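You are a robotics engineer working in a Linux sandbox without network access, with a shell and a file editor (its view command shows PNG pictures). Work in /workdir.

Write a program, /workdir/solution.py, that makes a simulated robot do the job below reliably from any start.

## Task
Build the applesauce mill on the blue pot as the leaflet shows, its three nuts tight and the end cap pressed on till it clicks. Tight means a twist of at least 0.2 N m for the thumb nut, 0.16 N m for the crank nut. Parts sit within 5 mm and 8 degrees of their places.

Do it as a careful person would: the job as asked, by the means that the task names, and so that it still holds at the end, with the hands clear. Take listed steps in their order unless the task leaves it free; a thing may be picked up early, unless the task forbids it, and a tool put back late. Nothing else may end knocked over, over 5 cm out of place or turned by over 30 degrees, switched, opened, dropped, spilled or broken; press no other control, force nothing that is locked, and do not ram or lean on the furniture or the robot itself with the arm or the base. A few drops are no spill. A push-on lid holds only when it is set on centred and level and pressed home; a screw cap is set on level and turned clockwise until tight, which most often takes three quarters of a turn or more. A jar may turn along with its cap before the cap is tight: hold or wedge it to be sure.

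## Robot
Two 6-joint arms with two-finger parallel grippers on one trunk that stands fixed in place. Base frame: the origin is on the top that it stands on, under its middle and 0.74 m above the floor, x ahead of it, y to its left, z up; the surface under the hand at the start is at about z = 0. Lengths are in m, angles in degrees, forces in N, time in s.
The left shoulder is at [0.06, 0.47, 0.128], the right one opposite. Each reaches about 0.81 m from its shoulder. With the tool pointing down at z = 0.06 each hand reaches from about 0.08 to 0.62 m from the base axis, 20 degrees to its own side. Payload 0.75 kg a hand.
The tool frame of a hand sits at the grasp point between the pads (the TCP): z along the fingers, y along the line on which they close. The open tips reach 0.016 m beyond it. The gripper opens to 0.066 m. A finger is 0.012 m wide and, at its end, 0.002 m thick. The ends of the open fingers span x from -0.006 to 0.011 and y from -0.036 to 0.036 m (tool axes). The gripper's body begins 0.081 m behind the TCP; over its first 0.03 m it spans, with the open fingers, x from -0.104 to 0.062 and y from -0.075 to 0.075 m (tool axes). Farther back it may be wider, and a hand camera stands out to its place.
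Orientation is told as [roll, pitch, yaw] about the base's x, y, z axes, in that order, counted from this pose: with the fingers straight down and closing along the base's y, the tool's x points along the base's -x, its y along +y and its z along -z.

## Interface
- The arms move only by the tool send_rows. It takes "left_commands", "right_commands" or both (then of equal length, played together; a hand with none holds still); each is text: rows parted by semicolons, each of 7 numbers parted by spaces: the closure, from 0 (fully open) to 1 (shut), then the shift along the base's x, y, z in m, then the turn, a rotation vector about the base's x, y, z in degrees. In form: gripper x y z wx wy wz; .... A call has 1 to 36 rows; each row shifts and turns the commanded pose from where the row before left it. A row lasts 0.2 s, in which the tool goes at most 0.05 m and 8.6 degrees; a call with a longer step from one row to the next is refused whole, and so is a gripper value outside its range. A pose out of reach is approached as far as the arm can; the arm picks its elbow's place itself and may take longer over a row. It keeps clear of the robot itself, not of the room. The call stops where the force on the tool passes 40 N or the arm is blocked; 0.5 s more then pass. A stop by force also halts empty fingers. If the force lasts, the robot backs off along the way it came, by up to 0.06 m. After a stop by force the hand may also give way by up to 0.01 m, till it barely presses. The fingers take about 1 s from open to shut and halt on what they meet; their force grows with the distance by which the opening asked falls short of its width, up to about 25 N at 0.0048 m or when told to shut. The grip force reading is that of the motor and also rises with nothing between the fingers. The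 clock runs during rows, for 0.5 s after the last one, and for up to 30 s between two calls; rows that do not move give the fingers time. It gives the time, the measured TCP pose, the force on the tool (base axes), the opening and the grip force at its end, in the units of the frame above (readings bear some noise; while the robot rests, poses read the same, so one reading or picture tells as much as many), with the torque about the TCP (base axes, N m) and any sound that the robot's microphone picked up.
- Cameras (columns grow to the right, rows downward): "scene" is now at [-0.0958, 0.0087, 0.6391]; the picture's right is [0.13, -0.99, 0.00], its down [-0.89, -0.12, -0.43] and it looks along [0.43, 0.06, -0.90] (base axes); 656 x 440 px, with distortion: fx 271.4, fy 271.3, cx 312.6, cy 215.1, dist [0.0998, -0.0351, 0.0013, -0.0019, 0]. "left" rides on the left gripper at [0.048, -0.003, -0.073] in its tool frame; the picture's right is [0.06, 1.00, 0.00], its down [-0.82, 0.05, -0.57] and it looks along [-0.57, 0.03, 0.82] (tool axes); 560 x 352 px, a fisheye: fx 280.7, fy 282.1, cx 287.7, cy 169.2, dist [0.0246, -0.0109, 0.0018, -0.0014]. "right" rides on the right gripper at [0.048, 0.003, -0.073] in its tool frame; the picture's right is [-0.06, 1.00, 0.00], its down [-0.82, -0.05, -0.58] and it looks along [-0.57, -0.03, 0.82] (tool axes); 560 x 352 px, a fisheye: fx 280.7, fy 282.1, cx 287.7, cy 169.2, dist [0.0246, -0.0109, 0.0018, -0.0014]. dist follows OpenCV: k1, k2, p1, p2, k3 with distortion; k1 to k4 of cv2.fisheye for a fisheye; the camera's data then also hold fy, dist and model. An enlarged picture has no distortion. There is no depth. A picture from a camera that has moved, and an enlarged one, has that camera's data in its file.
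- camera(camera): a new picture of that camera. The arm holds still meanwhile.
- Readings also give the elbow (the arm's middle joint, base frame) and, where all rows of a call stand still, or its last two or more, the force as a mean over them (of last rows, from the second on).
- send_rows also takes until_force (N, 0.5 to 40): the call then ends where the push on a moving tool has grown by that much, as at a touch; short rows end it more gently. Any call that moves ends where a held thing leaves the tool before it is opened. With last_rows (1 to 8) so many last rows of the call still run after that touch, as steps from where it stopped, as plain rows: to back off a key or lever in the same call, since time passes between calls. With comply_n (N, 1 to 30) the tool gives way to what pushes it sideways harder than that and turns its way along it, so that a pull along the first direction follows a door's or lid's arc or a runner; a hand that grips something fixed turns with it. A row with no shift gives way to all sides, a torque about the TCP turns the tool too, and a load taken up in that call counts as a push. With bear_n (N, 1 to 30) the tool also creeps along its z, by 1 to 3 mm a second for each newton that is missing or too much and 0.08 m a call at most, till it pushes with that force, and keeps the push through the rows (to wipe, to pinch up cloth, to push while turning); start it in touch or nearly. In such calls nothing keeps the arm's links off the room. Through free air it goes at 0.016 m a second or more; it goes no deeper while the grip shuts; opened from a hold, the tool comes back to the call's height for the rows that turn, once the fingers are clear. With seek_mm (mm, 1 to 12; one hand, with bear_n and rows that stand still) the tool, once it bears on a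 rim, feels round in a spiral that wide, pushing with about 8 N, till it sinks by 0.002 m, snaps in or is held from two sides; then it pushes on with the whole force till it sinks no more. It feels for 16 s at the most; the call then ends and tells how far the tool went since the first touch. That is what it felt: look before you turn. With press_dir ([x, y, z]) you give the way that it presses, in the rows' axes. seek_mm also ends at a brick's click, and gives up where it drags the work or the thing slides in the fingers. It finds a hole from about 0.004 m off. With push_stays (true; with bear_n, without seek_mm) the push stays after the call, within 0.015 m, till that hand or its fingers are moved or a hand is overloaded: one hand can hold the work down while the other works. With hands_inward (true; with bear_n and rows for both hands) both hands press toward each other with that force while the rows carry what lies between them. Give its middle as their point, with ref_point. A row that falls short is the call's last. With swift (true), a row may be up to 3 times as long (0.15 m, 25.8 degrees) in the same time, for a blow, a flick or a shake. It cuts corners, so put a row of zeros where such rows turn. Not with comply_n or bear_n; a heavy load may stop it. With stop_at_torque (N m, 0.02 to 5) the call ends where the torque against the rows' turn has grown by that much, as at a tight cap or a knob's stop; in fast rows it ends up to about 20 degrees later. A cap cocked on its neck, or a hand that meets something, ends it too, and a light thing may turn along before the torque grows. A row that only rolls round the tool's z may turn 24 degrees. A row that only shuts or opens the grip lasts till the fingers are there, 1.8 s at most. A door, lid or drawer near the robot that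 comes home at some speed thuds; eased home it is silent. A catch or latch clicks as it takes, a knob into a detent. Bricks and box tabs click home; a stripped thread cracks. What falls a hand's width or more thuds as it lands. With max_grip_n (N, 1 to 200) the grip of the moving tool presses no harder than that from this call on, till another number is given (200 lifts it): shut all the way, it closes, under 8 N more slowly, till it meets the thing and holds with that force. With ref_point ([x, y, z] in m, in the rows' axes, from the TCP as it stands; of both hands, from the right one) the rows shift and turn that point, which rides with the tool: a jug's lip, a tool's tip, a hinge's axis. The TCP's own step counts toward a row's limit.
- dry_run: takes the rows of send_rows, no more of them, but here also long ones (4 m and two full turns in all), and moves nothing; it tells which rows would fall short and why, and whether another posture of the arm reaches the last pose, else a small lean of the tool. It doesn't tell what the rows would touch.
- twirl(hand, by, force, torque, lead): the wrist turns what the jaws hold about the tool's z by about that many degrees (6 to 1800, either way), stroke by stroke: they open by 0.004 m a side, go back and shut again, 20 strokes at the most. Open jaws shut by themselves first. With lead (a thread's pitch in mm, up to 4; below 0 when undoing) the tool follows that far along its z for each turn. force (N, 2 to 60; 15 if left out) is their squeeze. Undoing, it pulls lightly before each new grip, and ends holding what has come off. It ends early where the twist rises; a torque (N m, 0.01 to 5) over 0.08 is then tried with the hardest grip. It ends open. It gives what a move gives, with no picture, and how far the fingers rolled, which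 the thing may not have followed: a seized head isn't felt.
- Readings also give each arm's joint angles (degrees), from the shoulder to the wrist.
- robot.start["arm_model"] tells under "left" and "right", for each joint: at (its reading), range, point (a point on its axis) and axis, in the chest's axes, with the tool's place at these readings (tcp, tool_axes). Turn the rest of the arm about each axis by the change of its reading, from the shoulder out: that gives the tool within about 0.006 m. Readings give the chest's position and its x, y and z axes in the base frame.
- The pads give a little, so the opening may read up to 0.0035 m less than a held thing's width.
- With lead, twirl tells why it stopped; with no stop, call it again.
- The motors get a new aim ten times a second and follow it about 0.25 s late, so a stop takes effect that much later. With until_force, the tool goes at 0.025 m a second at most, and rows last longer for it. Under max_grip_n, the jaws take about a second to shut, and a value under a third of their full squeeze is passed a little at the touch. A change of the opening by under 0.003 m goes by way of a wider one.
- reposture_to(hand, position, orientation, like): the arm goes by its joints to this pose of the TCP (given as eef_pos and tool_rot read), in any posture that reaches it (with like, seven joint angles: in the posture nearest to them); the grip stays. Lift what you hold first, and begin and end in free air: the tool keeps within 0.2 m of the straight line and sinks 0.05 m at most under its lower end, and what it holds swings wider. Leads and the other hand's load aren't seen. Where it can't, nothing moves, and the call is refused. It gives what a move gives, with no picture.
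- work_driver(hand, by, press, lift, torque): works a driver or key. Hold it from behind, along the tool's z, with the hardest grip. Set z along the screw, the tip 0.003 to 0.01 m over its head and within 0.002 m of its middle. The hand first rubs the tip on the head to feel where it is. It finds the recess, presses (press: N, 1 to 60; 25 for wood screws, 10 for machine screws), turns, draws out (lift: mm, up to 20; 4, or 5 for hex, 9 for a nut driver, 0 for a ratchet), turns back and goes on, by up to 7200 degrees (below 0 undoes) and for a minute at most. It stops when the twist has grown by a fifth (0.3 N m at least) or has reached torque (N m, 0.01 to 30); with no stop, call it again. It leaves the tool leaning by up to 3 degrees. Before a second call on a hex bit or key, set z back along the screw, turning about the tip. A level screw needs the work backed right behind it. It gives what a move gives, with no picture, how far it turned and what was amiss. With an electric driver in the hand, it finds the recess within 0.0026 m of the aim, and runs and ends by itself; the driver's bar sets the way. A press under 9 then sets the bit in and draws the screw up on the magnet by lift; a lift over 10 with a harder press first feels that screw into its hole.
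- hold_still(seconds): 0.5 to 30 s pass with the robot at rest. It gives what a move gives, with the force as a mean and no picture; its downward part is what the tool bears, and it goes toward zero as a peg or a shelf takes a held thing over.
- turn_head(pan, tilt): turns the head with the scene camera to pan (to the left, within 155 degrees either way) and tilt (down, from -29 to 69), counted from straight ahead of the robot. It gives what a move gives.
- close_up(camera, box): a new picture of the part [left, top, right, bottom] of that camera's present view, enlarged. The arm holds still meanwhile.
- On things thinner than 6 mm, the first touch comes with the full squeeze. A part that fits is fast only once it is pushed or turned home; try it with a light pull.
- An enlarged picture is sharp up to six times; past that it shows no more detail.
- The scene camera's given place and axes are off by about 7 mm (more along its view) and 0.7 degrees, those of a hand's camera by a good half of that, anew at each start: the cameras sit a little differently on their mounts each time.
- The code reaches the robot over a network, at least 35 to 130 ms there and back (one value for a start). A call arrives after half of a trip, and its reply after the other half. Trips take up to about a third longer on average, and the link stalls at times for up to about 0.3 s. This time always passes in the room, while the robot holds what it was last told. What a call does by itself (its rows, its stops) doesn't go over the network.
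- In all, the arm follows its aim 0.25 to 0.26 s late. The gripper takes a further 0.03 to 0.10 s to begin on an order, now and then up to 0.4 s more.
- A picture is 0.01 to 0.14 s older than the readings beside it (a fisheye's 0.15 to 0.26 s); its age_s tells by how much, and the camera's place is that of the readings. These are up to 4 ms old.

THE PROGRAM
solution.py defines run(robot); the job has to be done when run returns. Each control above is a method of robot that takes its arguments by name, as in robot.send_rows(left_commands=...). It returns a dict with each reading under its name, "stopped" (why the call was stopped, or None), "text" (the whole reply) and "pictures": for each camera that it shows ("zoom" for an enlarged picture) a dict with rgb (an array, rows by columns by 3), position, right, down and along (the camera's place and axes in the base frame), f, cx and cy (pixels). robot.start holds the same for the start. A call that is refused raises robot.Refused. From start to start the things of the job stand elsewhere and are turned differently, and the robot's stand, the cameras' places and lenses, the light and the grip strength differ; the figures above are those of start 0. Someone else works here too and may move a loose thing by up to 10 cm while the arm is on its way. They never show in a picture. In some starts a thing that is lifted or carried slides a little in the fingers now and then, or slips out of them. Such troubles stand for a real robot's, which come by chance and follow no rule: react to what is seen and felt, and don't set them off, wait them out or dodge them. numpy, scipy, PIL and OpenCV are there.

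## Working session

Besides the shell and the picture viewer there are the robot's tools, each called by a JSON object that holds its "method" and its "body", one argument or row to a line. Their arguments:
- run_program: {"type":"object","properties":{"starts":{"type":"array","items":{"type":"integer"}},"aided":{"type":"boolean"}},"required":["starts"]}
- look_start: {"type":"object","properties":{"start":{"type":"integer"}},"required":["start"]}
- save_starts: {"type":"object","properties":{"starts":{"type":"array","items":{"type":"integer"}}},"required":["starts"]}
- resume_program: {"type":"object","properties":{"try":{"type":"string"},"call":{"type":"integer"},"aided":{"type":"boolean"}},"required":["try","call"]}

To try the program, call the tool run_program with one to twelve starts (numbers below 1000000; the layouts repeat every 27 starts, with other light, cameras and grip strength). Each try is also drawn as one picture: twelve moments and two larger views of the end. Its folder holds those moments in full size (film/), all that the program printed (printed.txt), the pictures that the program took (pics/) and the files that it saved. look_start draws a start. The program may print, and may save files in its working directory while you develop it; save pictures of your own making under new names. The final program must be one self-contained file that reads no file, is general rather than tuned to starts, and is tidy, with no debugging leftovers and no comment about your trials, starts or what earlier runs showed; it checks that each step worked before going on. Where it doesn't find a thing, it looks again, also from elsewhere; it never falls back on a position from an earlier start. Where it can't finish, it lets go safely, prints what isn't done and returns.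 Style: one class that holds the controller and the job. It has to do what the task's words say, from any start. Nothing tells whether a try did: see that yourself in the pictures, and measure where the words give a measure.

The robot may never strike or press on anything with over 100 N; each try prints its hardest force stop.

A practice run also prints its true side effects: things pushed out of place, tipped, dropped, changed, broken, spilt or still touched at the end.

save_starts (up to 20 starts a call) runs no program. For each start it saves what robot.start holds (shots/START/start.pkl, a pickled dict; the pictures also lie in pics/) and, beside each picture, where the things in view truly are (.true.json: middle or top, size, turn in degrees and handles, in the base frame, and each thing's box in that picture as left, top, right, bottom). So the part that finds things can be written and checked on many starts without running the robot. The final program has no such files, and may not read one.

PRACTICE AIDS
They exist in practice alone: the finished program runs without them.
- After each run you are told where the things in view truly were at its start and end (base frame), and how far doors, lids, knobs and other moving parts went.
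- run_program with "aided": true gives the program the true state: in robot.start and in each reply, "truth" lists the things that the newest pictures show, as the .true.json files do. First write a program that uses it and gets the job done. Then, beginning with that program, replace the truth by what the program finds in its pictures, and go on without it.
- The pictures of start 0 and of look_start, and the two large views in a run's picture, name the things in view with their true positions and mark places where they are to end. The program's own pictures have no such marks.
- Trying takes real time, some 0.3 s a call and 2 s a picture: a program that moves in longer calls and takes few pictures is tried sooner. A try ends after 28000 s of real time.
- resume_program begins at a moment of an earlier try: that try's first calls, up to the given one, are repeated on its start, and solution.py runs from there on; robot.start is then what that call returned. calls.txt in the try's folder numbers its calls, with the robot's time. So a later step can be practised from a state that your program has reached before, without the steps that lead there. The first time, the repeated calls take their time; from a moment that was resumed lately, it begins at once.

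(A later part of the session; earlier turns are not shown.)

```bash
cd /workdir && cat src/20_vision.py
```

```text
    # ---- Models as a camera sees them ----

    def shape(self, name):
        if name in self.HANDS:
            return [*finger(1, self.opening[name]), *finger(-1, self.opening[name]), *self.GRIPPER]
        return self.SHAPES[name]

    def things(self):
        return [name for name in self.SHAPES if name in self.local]

    @staticmethod
    def outline(shape, eye, gap):
        """Points on the creases and silhouettes, their tangents, and the same points just off the surface."""
        pieces = []

        def line(a, b, lift):
            count = int(norm(b - a) / gap + 0.7)
            points = a + (np.arange(count)[:, None] + 0.5) / max(count, 1) * (b - a)
            pieces.append((points, np.tile(unit(b - a), (count, 1)), points + lift))

        for kind, corners, extra in shape:
            if kind == 'wire':
                along = np.r_[0, np.cumsum(norm(np.diff(corners, axis=0), axis=1))]
                at = np.arange(gap / 2, along[-1], gap)
                points = np.array([np.interp(at, along, column) for column in corners.T]).T
                tangents = unit(np.diff(corners, axis=0))[np.searchsorted(along, at) - 1]
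                if extra is None:
                    pieces.append((points, tangents, points))
                else:
                    x, radius, depth = extra
                    lower = points - (0, 0, depth)
                    mouth = lower + (eye - lower) * depth / max(eye[2], depth)
                    seen = norm(mouth[:, :2] - (x, 0), axis=1) < radius
                    pieces.append((lower[seen], tangents[seen], mouth[seen]))
            elif kind == 'lathe':
                centre = extra
                sides = np.roll(corners, -1, 0) - corners
                outward = unit(sides)[:, ::-1] * (1, -1)
                view = eye - centre
                for i, (r, z) in enumerate(corners):
                    if r > 0 and outward[i] @ outward[i - 1] < 0.92:
                        a = np.linspace(0, 2 * np.pi, int(np.clip(2 * np.pi * r / gap, 8, 240)), endpoint=False)
                        radial = np.c_[np.cos(a), np.sin(a), 0 * a]
                        points, lift = centre + r * radial + (0, 0, z), 0.15 * MM * unit(outward[i] + outward[i - 1])
                        pieces.append((points, np.cross((0, 0, 1), radial), points + lift[0] * radial + (0, 0, lift[1])))
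                    if outward[i, 0] > 0.3:
                        facing = (r + outward[i, 1] / outward[i, 0] * (z - view[2])) / (norm(view[:2]) + 1e-9)
                        if abs(facing) < 0.95:
                            for a in np.arctan2(view[1], view[0]) + np.arccos(facing) * np.array([1, -1]):
                                plane = np.array([(np.cos(a), np.sin(a), 0), (0, 0, 1)])
                                start = centre + corners[i] @ plane
                                line(start, start + sides[i] @ plane, 0.15 * MM * outward[i] @ plane)
        return [np.vstack(column) for column in zip(*pieces)]

    @staticmethod
    def hidden(shape, points, eye, margin=-0.15 * MM):
        """Which points the shape hides from the eye."""
        result, ray = np.zeros(len(points), bool), eye - points
        with np.errstate(all='ignore'):
            for kind, corners, extra in shape:
                if kind == 'hull':
                    slope = ray @ extra[:, :3].T
                    t = (margin - points @ extra[:, :3].T - extra[:, 3]) / slope
                    result |= np.where(slope < 0, t, 0).max(1, initial=0) < np.where(slope >= 0, t, 1).min(1, initial=1)
                elif kind == 'lathe':
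                    p, (r, z), (dr, dz) = points - extra, corners.T, (np.roll(corners, -1, 0) - corners).T
                    dz = np.where(abs(dz) < 1e-6, 1e-6, dz)
                    u, v = r + (p[:, 2:] - z) * dr / dz, ray[:, 2:] * dr / dz
                    a = (ray * ray)[:, :2].sum(1, keepdims=True) - v * v
                    b = (ray * p)[:, :2].sum(1, keepdims=True) - u * v
                    root = np.sqrt(b * b - a * ((p * p)[:, :2].sum(1, keepdims=True) - u * u))
                    for t in ((root - b) / a, -(root + b) / a):
                        share = (p[:, 2:] + t * ray[:, 2:] - z) / dz
                        result |= ((t > 0) & (t < 1) & (share >= 0) & (share <= 1)).any(1)
        return result

    def in_sight(self, points, camera, but=(), eye=None):
        """Which points of the base frame no known thing and no hand hides from the camera, or from another eye."""
        result, eye = np.ones(len(points), bool), self.where(camera)[:3, 3] if eye is None else eye
        for name in (*self.HANDS, *self.things()):
            if name not in but:
                shape = self.shape(name)[:6] if camera == name + ' camera' else self.shape(name)
                margin, back = 0.7 * MM if name in self.HANDS else -0.15 * MM, inv(self.where(name))
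                result[result] = ~self.hidden(shape, moved(back, points[result]), moved(back, eye), margin)
        return result

    # ---- Pictures ----

    @staticmethod
    def given_pose(picture):
        result = pose(at=picture['position'])
        axes = np.array([picture['right'], picture['down'], picture['along']]).T
        result[:3, :3] = Rotation.from_matrix(axes).as_matrix()
        return result

    @staticmethod
    def project(picture, points):
        """The pixels of points in the camera's frame."""
        flat = points[:, :2] / np.maximum(points[:, 2:], 0.01)
        r2 = (flat * flat).sum(1, keepdims=True) + 1e-18
        if picture.get('model') == 'fisheye':
            angle = np.arctan(np.sqrt(r2))
            flat = flat * angle / np.sqrt(r2) * np.polyval([*picture['dist'][::-1], 1], angle ** 2)
        elif picture.get('model') == 'radial':
            flat = flat * np.polyval([*picture['dist'][1::-1], 1], np.minimum(r2, 2))
        return flat * (picture['f'], picture.get('fy', picture['f'])) + (picture['cx'], picture['cy'])

    @staticmethod
    def inside(picture, pixels):
        return ((pixels > 3) & (pixels < np.array(picture['rgb'].shape[1::-1]) - 4)).all(-1)

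    def take(self, camera, points=None):
        """A new picture, enlarged to the given points of the base frame; None if they are out of view."""
        lens, word = self.lens[camera], camera.split()[0]
        if points is None:
            picture = self.robot.camera(camera=word)['pictures'][word]
        else:
            size = np.array(lens['rgb'].shape[1::-1])
            pixels = self.project(lens, moved(inv(self.where(camera)), points))
            low, high = np.clip(pixels.min(0), 0, size), np.clip(pixels.max(0), 0, size)
            if (high - low).min() < 2:
                return None
            half = np.maximum((high - low) / 2, 32)
            middle = np.clip((low + high) / 2, half, size - half)
            frame = [int(round(v)) for v in (*(middle - half), *(middle + half))]
            picture = self.robot.close_up(camera=word, box=frame)['pictures']['zoom']
        if word in self.HANDS:
            self.track(word, self.given_pose(picture) @ inv(self.given_mount[word]))
        return dict(picture, camera=camera, smooth=cv2.GaussianBlur(picture['rgb'].astype(np.float32), (0, 0), 0.8))

    @staticmethod
    def edge_field(smooth):
        """The strength of thinned edges, from 0 to 1, and the cosine and sine of twice their normal's angle."""
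        level = cv2.blur(smooth, (5, 5)) + 25
        gx, gy = (cv2.Sobel(smooth, -1, i, 1 - i, scale=1 / 8) / level for i in (1, 0))
        cos, sin = (cv2.GaussianBlur(g.mean(2), (0, 0), 0.7) for g in (gx * gx - gy * gy, 2 * gx * gy))
        power = np.hypot(cos, sin) + 1e-12
        return power / (power + 0.015 ** 2) * (power / cv2.dilate(power, np.ones((3, 3)))) ** 2, cos / power, sin / power

    def edge_maps(self, picture, slack):
        """For each of 12 directions, how well an edge within some pixels of slack supports an outline point."""
        if 'edges' not in picture:
            strength, cos, sin = self.edge_field(picture['smooth'])
            picture['edges'] = [(strength * np.clip(cos * np.cos(a) + sin * np.sin(a), 0, 1) ** 3).astype(np.float32)
                                for a in np.arange(12) * np.pi / 6]
        if slack not in picture:
            disc = cv2.getStructuringElement(cv2.MORPH_ELLIPSE, (2 * slack + 1,) * 2)
            maps = np.array([cv2.GaussianBlur(cv2.dilate(e, disc), (0, 0), 0.6 * slack + 0.6) for e in picture['edges']])
            picture[slack] = maps - 0.5 * maps.mean(0)
        return picture[slack]

    def nearest_edges(self, picture, pixels, normals, reach):
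        """For each outline point, the distance along its normal to the likeliest edge, and that edge's strength."""
        at, along = np.arange(-reach - 1, reach + 1.1, 0.5), normals[:, ::-1] * (1, -1)
        lines = [((pixels + o * along)[:, None] + at[:, None] * normals[:, None]).astype(np.float32) for o in (-2, 0, 2)]
        colours = [cv2.remap(picture['smooth'], line, None, cv2.INTER_CUBIC, borderMode=cv2.BORDER_REPLICATE)
                   for line in lines]
        colour = np.mean(colours, 0)
        slope = colour[:, 2:] - colour[:, :-2]
        steep = norm(slope, axis=2)
        before, here, after = steep[:, :-2], steep[:, 1:-1], steep[:, 2:]
        askew = norm(np.diff(colours, axis=0), axis=3).mean(0)[:, 2:-2] / (here + 1e-6)
        contrast = norm(slope / (colour[:, 1:-1] + 25), axis=2)[:, 1:-1]
        peak = (here >= before) & (here > after) & (contrast > 0.01)
        offset = (at[2:-2] + 0.25 * (before - after) / np.minimum(before - 2 * here + after, -1e-9)) * peak
        strength = contrast ** 2 / (contrast ** 2 + 0.035 ** 2) * peak / (1 + askew ** 4)
        best = np.arange(len(pixels)), (strength * contrast ** 0.3 * np.exp(-2 * (at[2:-2] / reach) ** 2)).argmax(1)
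        return offset[best], strength[best] * self.inside(picture, pixels)

    def traced(self, picture, T, points, tangents):
        """An outline's pixels, their normals, the bins of those, and how the pixels move with the pose."""
        pixels = self.project(picture, moved(T, points))
        normals = unit(self.project(picture, moved(T, points + 1e-4 * tangents)) - pixels)[:, ::-1] * (1, -1)
        motion = [(self.project(picture, moved(T @ twist(e), points)) - pixels) / 1e-6 for e in 1e-6 * np.eye(6)]
        return pixels, normals, np.round(bearing(normals.T) / 15).astype(int) % 12, np.stack(motion, 2)

    def visible_outline(self, picture, name, T, border=0):
        camera, eye = picture['camera'], inv(T)[:3, 3]
        points, tangents, lifted = self.outline(self.shape(name), eye, 4 * norm(eye) / picture['f'])
        pixels = self.project(picture, moved(T, points))
        keep = ((pixels > 3 - border) & (pixels < np.array(picture['rgb'].shape[1::-1]) - 4 + border)).all(1)
        if name not in self.HANDS:
            keep[keep] = ~self.hidden(self.shape(name), lifted[keep], eye)
        keep[keep] = self.in_sight(moved(self.where(camera) @ T, lifted[keep]), camera, but=[name])
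        return points[keep], tangents[keep]

    def coarse_fit(self, picture, outline, T, covariance):
        """Slides the outline over the picture, then lets a shrinking cloud of poses find the best one."""
        points, tangents = (column[::len(column) // 300 + 1] for column in outline)
        pixels, normals, bins, motion = self.traced(picture, T, points, tangents)
        height, width = picture['rgb'].shape[:2]
        slide, prior = motion.mean(0), inv(covariance)
        range_2d = slide @ covariance @ slide.T + 2 * np.eye(2)
        gain = covariance @ slide.T @ inv(range_2d)
        across = np.einsum('ij,ijk->ik', normals, motion)
        warp = np.sqrt(abs(np.einsum('ij,jk,ik->i', across, covariance - gain @ slide @ covariance, across).mean()))
        reach, slack = int(min(3.5 * np.sqrt(range_2d.max()), 220)), 1 if warp < 3 else 3
        maps, side = self.edge_maps(picture, slack), 2 * reach + 1
        score = np.zeros((side, side), np.float32)
        for (x, y), direction in zip(np.round(pixels).astype(int) - reach, bins):
            x0, y0, x1, y1 = max(x, 0), max(y, 0), min(x + side, width), min(y + side, height)
            if x0 < x1 and y0 < y1:
                score[y0 - y:y1 - y, x0 - x:x1 - x] += maps[direction, y0:y1, x0:x1]
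        slides = np.stack(np.meshgrid(*[np.arange(side) - reach] * 2), 2).reshape(-1, 2)
        best = gain @ slides[np.argmax(score.ravel() / len(bins) - 0.004 * (slides @ inv(range_2d) * slides).sum(1))]
        cloud = inv(prior + slide.T @ slide / (1 + warp) ** 2)
        for slack in [slack] * 4 + [1] * 3 + [0] * 4:
            steps = self.random.standard_normal((300, 6)) @ np.linalg.cholesky(cloud + 1e-13 * np.eye(6)).T
            pixels, _, bins, _ = self.traced(picture, T @ twist(best), points, tangents)
            x, y = np.round(pixels[:, :, None] + motion @ steps.T).astype(int).transpose(1, 2, 0)
            score = self.edge_maps(picture, slack)[bins, y.clip(0, height - 1), x.clip(0, width - 1)].mean(1)
            elite = steps[np.argsort(0.002 * ((best + steps) @ prior * (best + steps)).sum(1) - score)[:30]]
            best, cloud = best + elite.mean(0), 0.3 * cloud + 0.7 * elite.T @ elite / 30
        return best

    def fit(self, picture, name, T, covariance):
        """Fits a model that is expected at pose T in the camera's frame; None if too little of it is in view."""
        outline = self.visible_outline(picture, name, T, border=20)
        if len(outline[0]) < 16:
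            return None
        step = self.coarse_fit(picture, outline, T, covariance)
        outline = self.visible_outline(picture, name, T @ twist(step))
        if len(outline[0]) < 16:
            return None
        variance = 0.3 ** 2 + (0.12 * MM * picture['f'] / norm(moved(T, outline[0]), axis=1)) ** 2
        for reach in (3, 3, 2, 2, 2):
            pixels, normals, _, motion = self.traced(picture, T @ twist(step), *outline)
            offset, strength = self.nearest_edges(picture, pixels, normals, reach)
            across = np.einsum('ij,ijk->ik', normals, motion)
            weight = strength / (1 + (2 * offset / reach) ** 2) ** 2 * min(1, 30 / len(offset)) / variance
            information = across.T @ (weight[:, None] * across)
            pull = across.T @ (weight * offset) + information @ step
            step = np.linalg.solve(information + inv(covariance), pull)
        support = strength * (abs(offset) < 1.3)
        return dict(pose=T @ twist(step), information=information, pull=pull, quality=support.mean(), pixels=pixels,
                    support=support, surprise=np.sqrt(step @ inv(covariance) @ step))

    def measure(self, picture, name, roomy=False):
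        """Fits a known thing and, if it is there, learns from that. Tells whether it is, or None if it can't be seen."""
        camera = picture['camera']
        expected, doubt = self.where(name, camera), self.doubt(name, camera)
        found = self.fit(picture, name, expected, doubt)
        if found is None:
            return None
        if roomy and (found['quality'] < 0.85 or found['surprise'] > 4):
            leeway = self.leeway(name)
            tries = [self.fit(picture, name, expected, doubt + leeway) for _ in range(2)]
            shifted = max(filter(None, tries), key=lambda fit: fit['quality'], default=None)
            handicap = np.interp(found['surprise'], (3.5, 4, 5.5, 6), (0.1, 0, -0.04, -1))
            if shifted and shifted['quality'] > max(found['quality'] + handicap, 0.5):
                self.loosen(name, leeway)
                found = shifted
        there = found['quality'] > 0.42 and found['surprise'] < 6
        if there:
            self.learn(name, camera, found['information'], found['pull'])
        return there

    def leeway(self, name):
        """How far a thing may have moved unnoticed, in the fingers or where it stands."""
        if self.parent[name] in self.HANDS:
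            pivot = adjoint(inv(self.local[name]) @ shift(*self.PAD))
            return pivot @ spread((4, 0.3, 4), (2, 8, 2)) @ pivot.T
        turn = 8 if name not in self.PARTS or self.PARTS[name].period else 0
        return spread((2, 2, 3), (2, 2, turn)) if self.parent[name] else spread((6, 6, 0), (0, 0, turn))

    def around(self, name, radius=0.012):
        """Points round a thing, with a margin."""
        points = moved(self.where(name), self.skins[name][::7])
        return (points + radius * np.vstack([np.eye(3), -np.eye(3)])[:, None]).reshape(-1, 3)

    def refind(self, picture, name, frame, changes, leeway, poor=0.54):
        """If a thing fits poorly, tries these changes of a frame that carries it, and keeps one that is clearly better."""
        camera, before, covariance = picture['camera'], self.local[frame], self.cov.copy()

        def evidence(change, level=0.55):
            self.local[frame] = before @ change
            found = self.fit(picture, name, self.where(name, camera), self.doubt(name, camera))
            return (found['support'] - level).sum() if found else 0

        if evidence(np.eye(4), poor) < 0:
            self.loosen(frame, leeway)
            needed = max(evidence(np.eye(4)), 0) * 1.3 + 10
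            if evidence(max(changes, key=evidence)) > needed:
                return
        self.local[frame], self.cov = before, covariance

    def look(self, camera, name, margin=0.012, landmarks=()):
        """Takes a picture of a thing and measures the landmarks and the thing in it. Tells which of them are there."""
        picture = self.take(camera, self.around(name, margin))
        names, there = [n for n in landmarks if n != name] + [name], {}
        for n in names:
            if picture and n in ('bar', 'crank') and n in self.mill():
                turns = [spin(a - self.PARTS[n].period / 2) for a in range(0, self.PARTS[n].period, 9)]
                self.refind(picture, n, self.parent[n], turns, spread((2, 2, 0), (0, 0, 4)))
            elif picture and n in ('bar', 'crank') and n == name:
                slides = [shift(x) for x in np.arange(-0.1, 0.101, 0.01)]
                self.refind(picture, n, n, slides, spread((5, 2, 0), (0, 0, 2)), poor=0.75)
            there[n] = picture and self.measure(picture, n, roomy=n == name)
        return there
```

```bash
cd /workdir && cat src/30_motion.py src/40_plan.py
```

```text
    # ---- Motion ----

    @staticmethod
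    def reading(reply, hand):
        turn = Rotation.from_euler('xyz', reply[hand + '_tool_rot'], degrees=True).as_rotvec(degrees=True)
        return pose(turn, reply[hand + '_eef_pos']) @ pose((0, 180, 0))

    def note(self, reply):
        for hand in self.HANDS:
            self.track(hand, self.reading(reply, hand))
            self.opening[hand], self.joints[hand] = reply[hand + '_opening'], reply[hand + '_joint angles']
        heard = str(reply.get('heard'))
        self.clicked = (self.clicked or 'snap' in heard or 'click' in heard) and 'pop' not in heard
        return reply

    def reset_aim(self, hand):
        """Gives the arm its aim outright, so that it is known exactly; rows only ever change it."""
        tool = self.links(hand, self.aim[hand])[3]
        turn = Rotation.from_matrix((tool @ self.DOWN)[:3, :3]).as_euler('xyz', degrees=True)
        self.note(self.robot.reposture_to(hand=hand, position=tool[:3, 3].tolist(), orientation=turn.tolist(),
                                          like=self.joints[hand]))

    def slack(self, posture):
        """How far each joint's aim has to lead against gravity, and how much farther till friction lets it follow."""
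        reach = np.sin(np.radians(np.cumsum(posture[[1, 2, 4]]))) @ (self.UPPER_ARM, self.FOREARM, self.WRIST / 3)
        return np.array([0, 0.28 - 3.4 * reach, -0.4, 0, 0, 0]), np.array([0.16, 0.25 + 1.6 * reach, 0.4, 0.12, 0.15, 0.1])

    def lead(self, hand):
        """How far each joint's aim is ahead of the joint; beyond the joint's play, this tells of a contact."""
        posture = self.posture(hand, self.read[hand])
        return self.aim[hand] - self.droop[hand] - self.slack(posture)[0] - posture

    def relax(self, hand):
        self.send(hand, [self.aim[hand] - self.lead(hand)], rest=1)

    @staticmethod
    def row(closure, step):
        return ' '.join(f'{v:.5f}' for v in (closure, *step))

    def send(self, hand, aims, rest=2):
        """Leads the arm's aim through these postures, in rows of a permitted length."""
        steps = []
        for a, b in zip([self.aim[hand], *aims], aims):
            for count in itertools.count(1):
                tools = [self.links(hand, posture)[3] for posture in np.linspace(a, b, count + 1)]
                pieces = [step_between(*pair) for pair in zip(tools, tools[1:])]
                if all(norm(piece[:3]) < 0.045 and norm(piece[3:]) < 8.4 for piece in pieces):
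                    break
            steps += pieces
            self.aim[hand] = b
        return self.play(hand, steps + [np.zeros(6)] * rest)

    def roll(self, hand, angle, pace):
        """Turns the last joint alone, clockwise as seen from the wrist. Gives the torque against that."""
        count, axis = int(abs(angle) / pace) + 1, self.links(hand, self.aim[hand])[3][:3, 2]
        self.aim[hand] = self.aim[hand] + (0, 0, 0, 0, 0, angle)
        reply = self.play(hand, [np.r_[0, 0, 0, axis * angle / count]] * count)
        return -self.read[hand][:3, 2] @ reply[hand + '_ft_torque']

    def play(self, hand, steps):
        rows = [self.row(self.closure[hand], step) for step in steps]
        for first in range(0, len(rows), 36):
            reply = self.note(self.robot.send_rows(**{hand + '_commands': ';'.join(rows[first:first + 36])}))
            if reply['stopped']:
                raise Mishap(f"the {hand} arm was stopped: {reply['stopped']}")
        return reply

    def follow(self, hand, tools, free=True, rest=2):
        """Takes the hand through these true poses, leading each joint by its play. Free moves teach the droop."""
        last, lead, aims = self.posture(hand, self.read[hand]), self.lead(hand), []
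        for tool in tools:
            posture = np.minimum(self.posture(hand, self.as_read(hand, tool)), self.JOINT_RANGE[:, 1] + (8, 4, 5, 20, 2, 6))
            sag, play = self.slack(posture)
            lead = np.clip(lead + 4 * (posture - last), -play, play)
            aims.append(posture + self.droop[hand] + sag + lead)
            last = posture
        reply = self.send(hand, aims, rest)
        lead, play = self.lead(hand), self.slack(last)[1]
        if abs(lead).max() > 9:
            raise Mishap(f'the {hand} arm falls short of its goal')
        if free:
            self.droop[hand] += lead - np.clip(lead, -play, play)
        return reply

    # ---- Planning ----

    @staticmethod
    def skin(shape, gap):
        """Points all over a shape's surface."""
        points = []
        for kind, corners, centre in shape:
            if kind == 'lathe':
                for a, b in zip(corners, np.roll(corners, -1, 0)):
                    for r, z in np.linspace(a, b, int(norm(b - a) / gap) + 2):
                        angles = np.linspace(0, 2 * np.pi, int(2 * np.pi * r / gap) + 6)
                        points.append(centre + np.c_[r * np.cos(angles), r * np.sin(angles), z + 0 * angles])
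            elif kind == 'hull':
                for triangle in corners[ConvexHull(corners).simplices]:
                    count = int(norm(np.ptp(triangle, axis=0)) / gap) + 1
                    i, j = np.tril_indices(count + 1)
                    points.append(np.c_[count - i, i - j, j] @ triangle / count)
        points = np.vstack(points)
        return points[np.unique(np.round(points / gap * 1.5), axis=0, return_index=True)[1]]

    def cells(self, points):
        return tuple(np.clip(np.round((points[:, :2] - self.MAP_CORNER) / self.CELL), 0, np.subtract(self.MAP, 1))
                     .astype(int).T)

    def held(self, hand):
        return [name for name in self.things() if hand in self.chain(name)]

    def load(self, hand):
        """Points on what a hand holds, in its frame."""
        return np.vstack([np.zeros((0, 3)), *[moved(self.where(n, hand), self.skins[n][::5]) for n in self.held(hand)]])

    def relief(self, but=(), hands=()):
        """Height maps of what stands on the table: as it is, and swollen by ever wider margins."""
        heights, but = np.full(self.MAP, -1, np.float32), (*but, *self.held('left'), *self.held('right'))
        points = np.vstack([moved(self.where(name), self.skins[name]) for name in self.things() if name not in but]
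                           + [moved(self.where(hand), self.skin(self.shape(hand), 0.005)) for hand in hands])
        np.maximum.at(heights, self.cells(points), points[:, 2].astype(np.float32))
        return np.array([cv2.dilate(heights, cv2.getStructuringElement(cv2.MORPH_ELLIPSE, (2 * n + 1,) * 2))
                         + 0.7 * n * self.CELL for n in (0, 1, 2, 4, 7)])

    def crowding(self, hand, posture, opening, relief, load=None):
        """A cost for how near the arm comes to anything; infinite where it would touch."""
        _, elbow, wrist, tool = self.links(hand, posture)
        finger = self.finger + (0, opening / 2, 0)
        forearm = np.linspace(elbow[:3, 3], wrist[:3, 3], 25) - (0, 0, 0.04)
        bulk = np.vstack([moved(tool, self.body), forearm])
        points = np.vstack([bulk, *[moved(tool, p) for p in (finger, finger * (1, -1, 1), load) if p is not None]])
        cells = self.cells(points)
        near = (relief[:, cells[0], cells[1]] > points[:, 2]).sum(1)
        if near[0] or bulk[:, 2].min() < 0.008:
            return np.inf
        return near ** 0.3 @ (0, 6, 3, 1, 0.3) + 300 * max(0, (self.unknown[cells] - points[:, 2]).max())

    def strain(self, hand, tool, opening, rise, relief, load=None):
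        """A cost for working at a pose and rising from it; infinite where that can't be done."""
        postures = np.array([self.posture(hand, shift(z=z) @ tool) for z in (0, rise)])
        room = self.joint_room(postures - np.degrees(self.errors[hand + ' arm'][:6])).min(0)
        if room.min() < 0:
            return np.inf
        return (np.exp(-room / 6).sum() * 6 + abs(postures[0, [3, 5]]) @ (0.03, 0.02)
                + self.crowding(hand, postures[0], opening, relief, load))

    def tool_at(self, point, azimuth, tilt=0.0, side=0.0):
        """The tool with its pads at a point; its camera looks toward the azimuth, and its fingers tilt that way."""
        return pose((0, 0, azimuth), point) @ pose((side, 0, 0)) @ pose((0, -tilt, 0)) @ self.DOWN @ shift(*-self.PAD)

    def grasps(self, name, tilts):
        """The ways to hold a part: each with a cost and the tool's pose in the part's frame."""
        for tilt, (rank, z) in itertools.product(tilts, enumerate(self.PARTS[name].pads)):
            cost = (tilt / 15) ** 2 + 2 * rank
            z = MM * max(z, 5 + 0.03 * abs(tilt))
            if name == 'collar':
                for a, way in itertools.product(range(0, 360, 15), (90, -90)):
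                    yield cost, spin(a) @ self.tool_at((0.068, 0, z), way, tilt)
            elif name == 'bowl':
                for a, half, way in itertools.product(range(30, 151, 15), (0, 180), (1, -1)):
                    yield cost, spin(a + half) @ self.tool_at((0.0665, 0, z), 90 * way, tilt, 21 * way)
            elif name in ('bar', 'crank'):
                for (order, x), a in itertools.product(enumerate((0, -15, 15) if name == 'bar' else (26, 34)), (0, 180)):
                    yield cost + 4 * bool(order), self.tool_at((x * MM, 0, z), a, tilt)
                for a in range(0, 360, 30) if name == 'crank' else ():
                    yield cost + 30, self.tool_at((0.06, 0, 0.028), a, tilt)
            else:
                for a in range(0, 360, 15):
                    grasp = self.tool_at((0, 0, z), a, tilt)
                    yield cost, grasp @ shift(self.PAD[0]) if 'nut' in name and not tilt else grasp

    def gap(self, name):
        """The opening with which the fingers go over a part."""
        return (self.PARTS[name].width + (24 if name == 'bowl' else 14)) * MM

    def options(self, hand, name, places, rise, tilts, relief):
        """For each grasp, the cost of the best of these places for the part, and that place."""
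        known, result = {}, []
        for cost, grasp in self.grasps(name, tilts):
            strains = []
            for place in places:
                key = ((place @ grasp).round(4) + 0).tobytes()
                if key not in known:
                    known[key] = self.strain(hand, place @ grasp, self.gap(name), rise, relief)
                strains.append(known[key])
            result.append((cost + min(strains) + self.random.uniform(0, 3 * self.setbacks), grasp, places[np.argmin(strains)]))
        return result

    def best_move(self, hand, name, starts, ends, rise, tilts):
        """The cheapest way for a hand to take a part from one place to another: cost, hand, grasp and the end."""
        relief = self.relief(but=[name])
        picks = self.options(hand, name, starts, 0.03, tilts, relief)
        puts = self.options(hand, name, ends, rise, tilts, relief) if min(p[0] for p in picks) < np.inf else picks
        for (cost, grasp, start), (more, _, end) in sorted(zip(picks, puts), key=lambda pair: pair[0][0] + pair[1][0]):
            if cost + more == np.inf or self.clears_base(hand, start @ grasp):
                return cost + more, hand, grasp, end
        return np.inf, hand, None, None

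    def clears_base(self, hand, tool):
        """Whether the robot lets the hand go to this pose, if that is close to the arm's own base."""
        outward = (tool[:3, 3] - self.shoulder[hand])[:2]
        if norm(outward) > 0.2:
            return True
        read = self.as_read(hand, tool)
        above = self.posture(hand, shift(*0.08 * unit(outward), 0.08) @ read)
        tools = [self.links(hand, posture)[3] for posture in np.linspace(self.aim[hand], above, 8)]
        tools += [shift(*-0.003 * unit(outward)) @ self.raised(hand, read, read[2, 3] + z) for z in (0.03, 0.015, 0)]
        rows = [self.row(1 - 0.045 / self.WIDEST, step_between(*pair)) for pair in zip(tools, tools[1:])]
        return 'fall short' not in self.robot.dry_run(**{hand + '_commands': ';'.join(rows)})['text']

    def raised(self, hand, tool, height=0.0, inward=0.0):
        """The tool at that height at least, and drawn toward the shoulder by that much.

        It comes nearer still where the reach demands that, and draws away from the arm's own base as it rises.
        """
        rise, outward = max(0, height - tool[2, 3]), (tool[:3, 3] - self.shoulder[hand])[:2]
        result = shift(*unit(outward) * np.clip(0.142 - norm(outward), 0, rise), rise) @ tool
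        wrist = result[:3, 3] - self.WRIST * tool[:3, 2] - self.shoulder[hand]
        excess = norm(wrist[:2]) - np.sqrt(max(0.596 ** 2 - wrist[2] ** 2, 0.01))
        return shift(*-unit(wrist[:2]) * max(excess, inward)) @ result

    def route(self, hand, goal):
        """A way up, across and down to a pose, no higher or longer than it takes to clear everything well."""
        relief, start, load = self.relief(hands=[self.other(hand)]), self.where(hand), self.load(hand)

        def crowding(tool):
            posture = self.posture(hand, tool)
            overreach = np.maximum(-self.joint_room(posture) - 1, 0).sum()
            return self.crowding(hand, posture, self.opening[hand], relief, load) + 5 * overreach

        level = [(z, z, 0, 0, 0.5) for z in np.arange(min(start[2, 3], goal[2, 3], 0.3), 0.35, 0.02)]
        arched = self.random.uniform((0.02, 0.02, 0.1, 0, 0.2), (0.3, 0.3, 0.38, 0.15, 0.8), (150, 5))
        least, best = np.inf, None
        for tried, (first, last, top, inward, share) in enumerate([*level, *arched]):
            a, c = self.posture(hand, self.raised(hand, start, first)), self.posture(hand, self.raised(hand, goal, last))
            b = self.posture(hand, self.raised(hand, self.links(hand, a + share * (c - a))[3], top, inward))
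            across = [self.links(hand, posture)[3] for posture in (a, *self.sweep(a, b), *self.sweep(b, c))]
            up, down = self.line(start, across[0], 0.03), self.line(across[-1], goal, 0.025)
            length, worst = 0.3 * len(up + across + down), 0
            for tool in self.random.permutation(across):
                worst = max(worst, crowding(tool))
                if length + worst >= least:
                    break
            if length + worst < least and all(crowding(tool) < np.inf for tool in up + down[:-1]):
                least, best, clear = length + worst, up + across[1:] + down, worst < 3
            if best is not None and clear and tried >= len(level) - 1:
                break
        if best is None:
            raise Mishap(f'the {hand} hand finds no free way')
        return best

    @staticmethod
    def sweep(a, b):
        return list(np.linspace(a, b, int(abs((b - a) / (4.5, 5, 6, 8, 8, 8)).max()) + 2)[1:])

    @staticmethod
    def line(a, b, length):
        """Poses along the straight way from a to b, in steps of that length at most."""
        step = step_between(a, b)
        count = int(np.ceil(max(norm(step[:3]) / length, norm(step[3:]) / 6) - 0.01))
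        return [stepped(a, step * (i + 1) / count) for i in range(count)]
```

```bash
cd /workdir && cat src/50_search.py
```

```text
    # ---- Finding things on the table ----

    def miscolour(self, picture, name, T):
        """A penalty for how unlike its own colour a thing would look at pose T in the camera's frame."""
        pixels = self.project(picture, moved(T, self.skins[name][::len(self.skins[name]) // 200 + 1]))
        x, y = pixels[self.inside(picture, pixels)].astype(int).T
        if len(x) < 10:
            return 1
        if 'level' not in picture:
            picture['level'] = np.log(np.median(picture['rgb'][::8, ::8], (0, 1)) + 8).mean()
        red, green, blue = np.log(np.median(picture['rgb'][y, x], 0) + 8)
        usual, leeway = next(colour for names, colour in self.COLOURS.items() if name in names)
        tint = np.array([(red + green + blue) / 3 - picture['level'], red - green, blue - green])
        return 0.04 * max(0, norm((tint - usual) / leeway) ** 2 - 1)

    def table_view(self, picture, offset=(0, 0, 0)):
        """The homography from a place on the table to the pixel of the point that lies at an offset from it."""
        lens = np.array([(picture['f'], 0, picture['cx']), (0, picture['f'], picture['cy']), (0, 0, 1)])
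        return lens @ (inv(self.where(picture['camera'])) @ shift(*offset))[:3, [0, 1, 3]]

    def scan(self, picture, name):
        """Tries the model at all places on the table that an enlarged picture shows; gives the best, with scores."""
        camera, maps = self.where(picture['camera']), self.edge_maps(picture, 2)
        size = maps.shape[2] // 3, maps.shape[1] // 3
        onto_table = inv(self.table_view(picture)) @ np.diag([3, 3, 1])

        def place(x, y):
            point = onto_table @ (x, y, 1)
            return shift(*point[:2] / point[2])

        scores, stances = [], self.stances(name)
        for stance in stances:
            T = inv(camera) @ place(size[0] / 2, size[1] / 2) @ stance
            eye = inv(T)[:3, 3]
            points, tangents, lifted = self.outline(self.SHAPES[name], eye, np.ptp(self.skins[name], axis=0).max() / 14)
            seen = np.flatnonzero(~self.hidden(self.SHAPES[name], lifted, eye))
            seen = seen[::len(seen) // 70 + 1]
            bins = self.traced(picture, T, points[seen], tangents[seen])[2]
            scores.append(sum(cv2.warpPerspective(maps[b], self.table_view(picture, point) @ onto_table, size, borderValue=0.1,
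                                                  flags=cv2.INTER_NEAREST | cv2.WARP_INVERSE_MAP)
                              for b, point in zip(bins, moved(stance, points[seen]))) / len(seen))
        best, which = np.max(scores, 0), np.argmax(scores, 0)
        peaks = np.argwhere((best == cv2.dilate(best, np.ones((7, 7)))) & (best > 0.15))
        poses = [(best[y, x], place(x, y) @ stances[which[y, x]]) for y, x in sorted(peaks, key=lambda p: -best[tuple(p)])[:40]]
        return [(score - self.miscolour(picture, name, inv(camera) @ T), T) for score, T in poses]

    def stances(self, name):
        """The poses in which a thing may stand with its middle over the origin."""
        turns = {'pot': range(0, 180, 12), 'bowl': range(0, 180, 9), 'paddle': range(0, 180, 12), 'bar': range(0, 180, 5),
                 'crank': range(0, 360, 10), 'holder': range(0, 90, 10)}.get(name, [0])
        return [spin(turn) @ shift(-0.03 * (name == 'crank')) for turn in turns]

    def vacant(self, name, T):
        """Whether a thing could stand at this pose, on the table and clear of all that is known."""
        points = moved(T, self.skins[name][::5])
        low = [moved(self.where(other), self.skins[other]) for other in self.things() if other != name]
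        low = np.vstack([np.zeros((1, 3)), *[p[p[:, 2] < 0.03] for p in low]])
        on_table = (np.clip(points[:, :2], *self.TABLE) == points[:, :2]).all(1).mean() > 0.1
        return on_table and (KDTree(low).query(points, distance_upper_bound=0.004)[0] < 1).mean() < 0.15

    def forget(self, name):
        for other in [other for other in self.things() if name in self.chain(other)]:
            del self.local[other]

    def best_turn(self, picture, name, T):
        """The turn about its own axis with which a thing at pose T in the camera's frame matches the picture best."""
        def score(turn):
            pixels, _, bins, _ = self.traced(picture, T @ turn, *self.visible_outline(picture, name, T @ turn))
            x, y = np.round(pixels).astype(int).T
            return (self.edge_maps(picture, 2)[bins, y, x] - 0.2).sum()

        return max((spin(a) for a in range(0, 180, 3)), key=score)

    def claim(self, camera, name, guess):
        """Looks closely at a guess. If the thing is there, it is known from now on."""
        turn = {'leaflet': 1.5, 'other leaflet': 1.5}.get(name, 7 if len(self.stances(name)) > 1 else 0)
        self.add_frame(name, None, guess, spread((4, 4, 0.2), (0.3, 0.3, turn)))
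        picture = self.take(camera, self.around(name, 0.025))
        found = picture and self.fit(picture, name, self.where(name, camera), self.doubt(name, camera))
        if found and name in ('pot', 'bowl', 'paddle'):
            self.local[name] = guess @ self.best_turn(picture, name, found['pose'])
            found = self.fit(picture, name, self.where(name, camera), self.doubt(name, camera))
        if found and name == 'crank':
            turn = pose((0, 0, 180), (0.06, 0, 0))
            other = self.fit(picture, name, self.where(name, camera) @ turn, self.doubt(name, camera))
            if other and other['quality'] > found['quality']:
                found, self.local[name] = other, guess @ turn
        if not (found and found['quality'] - self.miscolour(picture, name, found['pose']) > 0.5
                and self.vacant(name, self.where(camera) @ found['pose'])):
            self.forget(name)
            return False
        self.loosen(name, spread((30, 30, 0), 0) + spread(3, 1) * ('leaflet' in name))
        self.learn(name, camera, found['information'], found['pull'])
        if name == 'holder' and 'spindle' not in self.local:
            self.add_frame('spindle', name, shift(z=0.005), spread((0.4, 0.4, 0.2), (0.7, 0.7, 5)))
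        return True

    def search(self, pictures, names):
        """Finds those of the things that are not known yet and that the pictures show."""
        camera = pictures[0]['camera']
        for name in [name for name in self.SOUGHT if name in names and name not in self.local]:
            guesses = [guess for picture in pictures for guess in self.scan(picture, name) if guess[0] > 0.24]
            tried = []
            for _, T in sorted(guesses, key=lambda g: (sum(norm(g[1][:2, 3] - p) < 0.015 for p in self.misses), -g[0])):
                if len(tried) == 3 + self.setbacks:
                    break
                points = moved(T, self.skins[name][::len(self.skins[name]) // 60 + 1])
                if (all(norm(points.mean(0) - middle) > 0.012 for middle in tried)
                        and self.in_sight(points, camera).mean() > 0.6 and self.vacant(name, T)):
                    tried.append(points.mean(0))
                    if self.claim(camera, name, T):
                        break

    def table_tiles(self):
        corners = itertools.product(((-0.02, 0.33), (0.27, 0.75)), ((0.17, 0.62), (-0.19, 0.24), (-0.56, -0.12)))
        return [self.take('scene camera', list(itertools.product(x, y, [0]))) for x, y in corners]

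    def chart_clutter(self, tiles):
        """Sharp edges on the table that no known thing explains are other people's things, of unknown height."""
        cell = np.array([(0, self.CELL, self.MAP_CORNER[0]), (self.CELL, 0, self.MAP_CORNER[1]), (0, 0, 1)])
        edges = np.zeros(self.MAP, np.float32)
        for tile in tiles:
            tint = np.log(tile['smooth'] + 25)
            steps = norm(cv2.morphologyEx(tint, cv2.MORPH_GRADIENT, np.ones((4, 4))), axis=2)
            edges = np.maximum(edges, cv2.warpPerspective(cv2.dilate(steps, np.ones((3, 3))), self.table_view(tile) @ cell,
                                                          self.MAP[::-1], flags=cv2.WARP_INVERSE_MAP))
        places = np.indices(self.MAP).reshape(2, -1).T * self.CELL + self.MAP_CORNER
        clutter = (edges > 0.3).ravel()
        for offset in 0.011 * np.array([(0, 0), (1, 1), (1, -1), (-1, 1), (-1, -1), (1, 0), (-1, 0), (0, 1), (0, -1)]):
            clutter[clutter] = self.in_sight(np.pad(places[clutter] + offset, ((0, 0), (0, 1))), 'scene camera')
        clutter = cv2.morphologyEx(clutter.reshape(self.MAP).astype(np.float32), cv2.MORPH_CLOSE, np.ones((9, 9)))
        self.unknown = 0.065 * cv2.dilate(cv2.medianBlur(clutter, 5), np.ones((5, 5)))
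        # Behind the hindmost thing there may be a wall, and the robot keeps its arms well off its mast.
        self.unknown[np.flatnonzero((self.relief()[0] >= 0).any(1))[-1]:] = 0.4
        self.unknown[(norm(places - (-0.02, 0), axis=1) < 0.07).reshape(self.MAP)] = 0.3

    def viewpoint(self, places, hope):
        """The hand and the pose from which most of the hopeful places can be seen, and which of them those are."""
        relief, views = self.relief(), []
        for place in self.random.choice(places, 150, p=hope / hope.sum()):
            hand, tilt = self.HANDS[self.random.integers(2)], self.random.uniform(-10, 25)
            tool = self.tool_at(place, bearing(place - self.shoulder[hand]) + self.random.uniform(-100, 100), tilt)
            tool = tool @ shift(0.03, 0, -self.random.uniform(0.15, 0.28))
            strain = self.strain(hand, tool, self.WIDEST, 0, relief)
            if strain < 12:
                camera = tool @ self.local[hand + ' camera']
                x, y, z = moved(inv(camera), places).T
                seen = (abs(x) < 0.7 * z) & (-0.6 * z < y) & (y < -0.05 * z)
                seen[seen] = self.in_sight(places[seen], None, self.HANDS, camera[:3, 3])
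                views.append((hope @ seen / (1 + strain / 30), hand, tool, seen))
        if not views:
            raise Mishap('no hand can look at the table')
        return max(views, key=lambda view: view[0])[1:]

    def hunt(self, names, looks):
        """Looks for missing things with the hands' cameras, first where the scene camera can't see or a thing was last."""
        (x0, y0), (x1, y1) = self.TABLE
        places = np.mgrid[x0 + 0.03:x1 - 0.02:0.015, y0 + 0.05:y1 - 0.02:0.015, 0.003:0.004].reshape(3, -1).T
        places = places[self.relief()[1][self.cells(places)] < 0]
        hope = np.where(self.in_sight(places, 'scene camera'), 0.03, 1)
        for name in set(names) & set(self.origin):
            hope[norm((places - self.origin[name][:3, 3])[:, :2], axis=1) < 0.13] *= 40
        for _ in range(looks):
            if all(name in self.local for name in names):
                break
            hand, tool, seen = self.viewpoint(places, hope)
            hope[seen] *= 0.02
            self.use(hand)
            self.open_to(hand, self.WIDEST)
            self.travel(hand, tool)
            camera = self.where(hand + ' camera')
            self.search([self.take(hand + ' camera', moved(camera, [(x - 0.36, -0.65, 1), (x + 0.36, 0.1, 1)]))
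                         for x in (-0.5, 0, 0.5)], names)

    def lose(self, name):
        """Notes that a thing is not where it was believed to be."""
        name = 'holder' if self.parent[name] == 'holder' else name
        self.origin[name] = self.where(name)
        self.misses.append(self.origin[name][:2, 3])
        self.forget(name)

    def locate(self, name):
        """Finds a missing thing: near where it was last, anywhere on the table, or at last from close by."""
        if name == 'spindle':
            self.forget('holder')
        name = 'holder' if name == 'spindle' else name
        for hand in self.HANDS:
            self.park(hand)
        if name in self.origin:
            corners = np.array(list(itertools.product((-0.13, 0.13), (-0.13, 0.13), [0])))
            picture = self.take('scene camera', corners + self.origin[name][:3, 3] * (1, 1, 0))
            if picture:
                self.search([picture], [name])
        if name not in self.local:
            self.search(self.table_tiles(), [name])
        self.hunt([name], 12)
        if name not in self.local:
            raise Mishap(f'the {name} is nowhere to be seen')

    def survey(self):
        """Gets the arms out of the way and finds all that is on the table."""
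        for hand in self.HANDS:
            self.reset_aim(hand)
            self.learn_mount(hand)
            self.park(hand)
        self.note(self.robot.turn_head(pan=0, tilt=57))
        self.add_frame('scene camera', None, self.given_pose(self.take('scene camera')), spread((6, 6, 10), 0.7))
        self.search([self.take('scene camera', [(0.7, 2, 0.6), (0, -2, 0)])], self.SOUGHT[:2])
        tiles = self.table_tiles()
        self.search(tiles, self.SOUGHT[2:])
        self.hunt(self.SOUGHT[2:], 8)
        self.chart_clutter(tiles)
```

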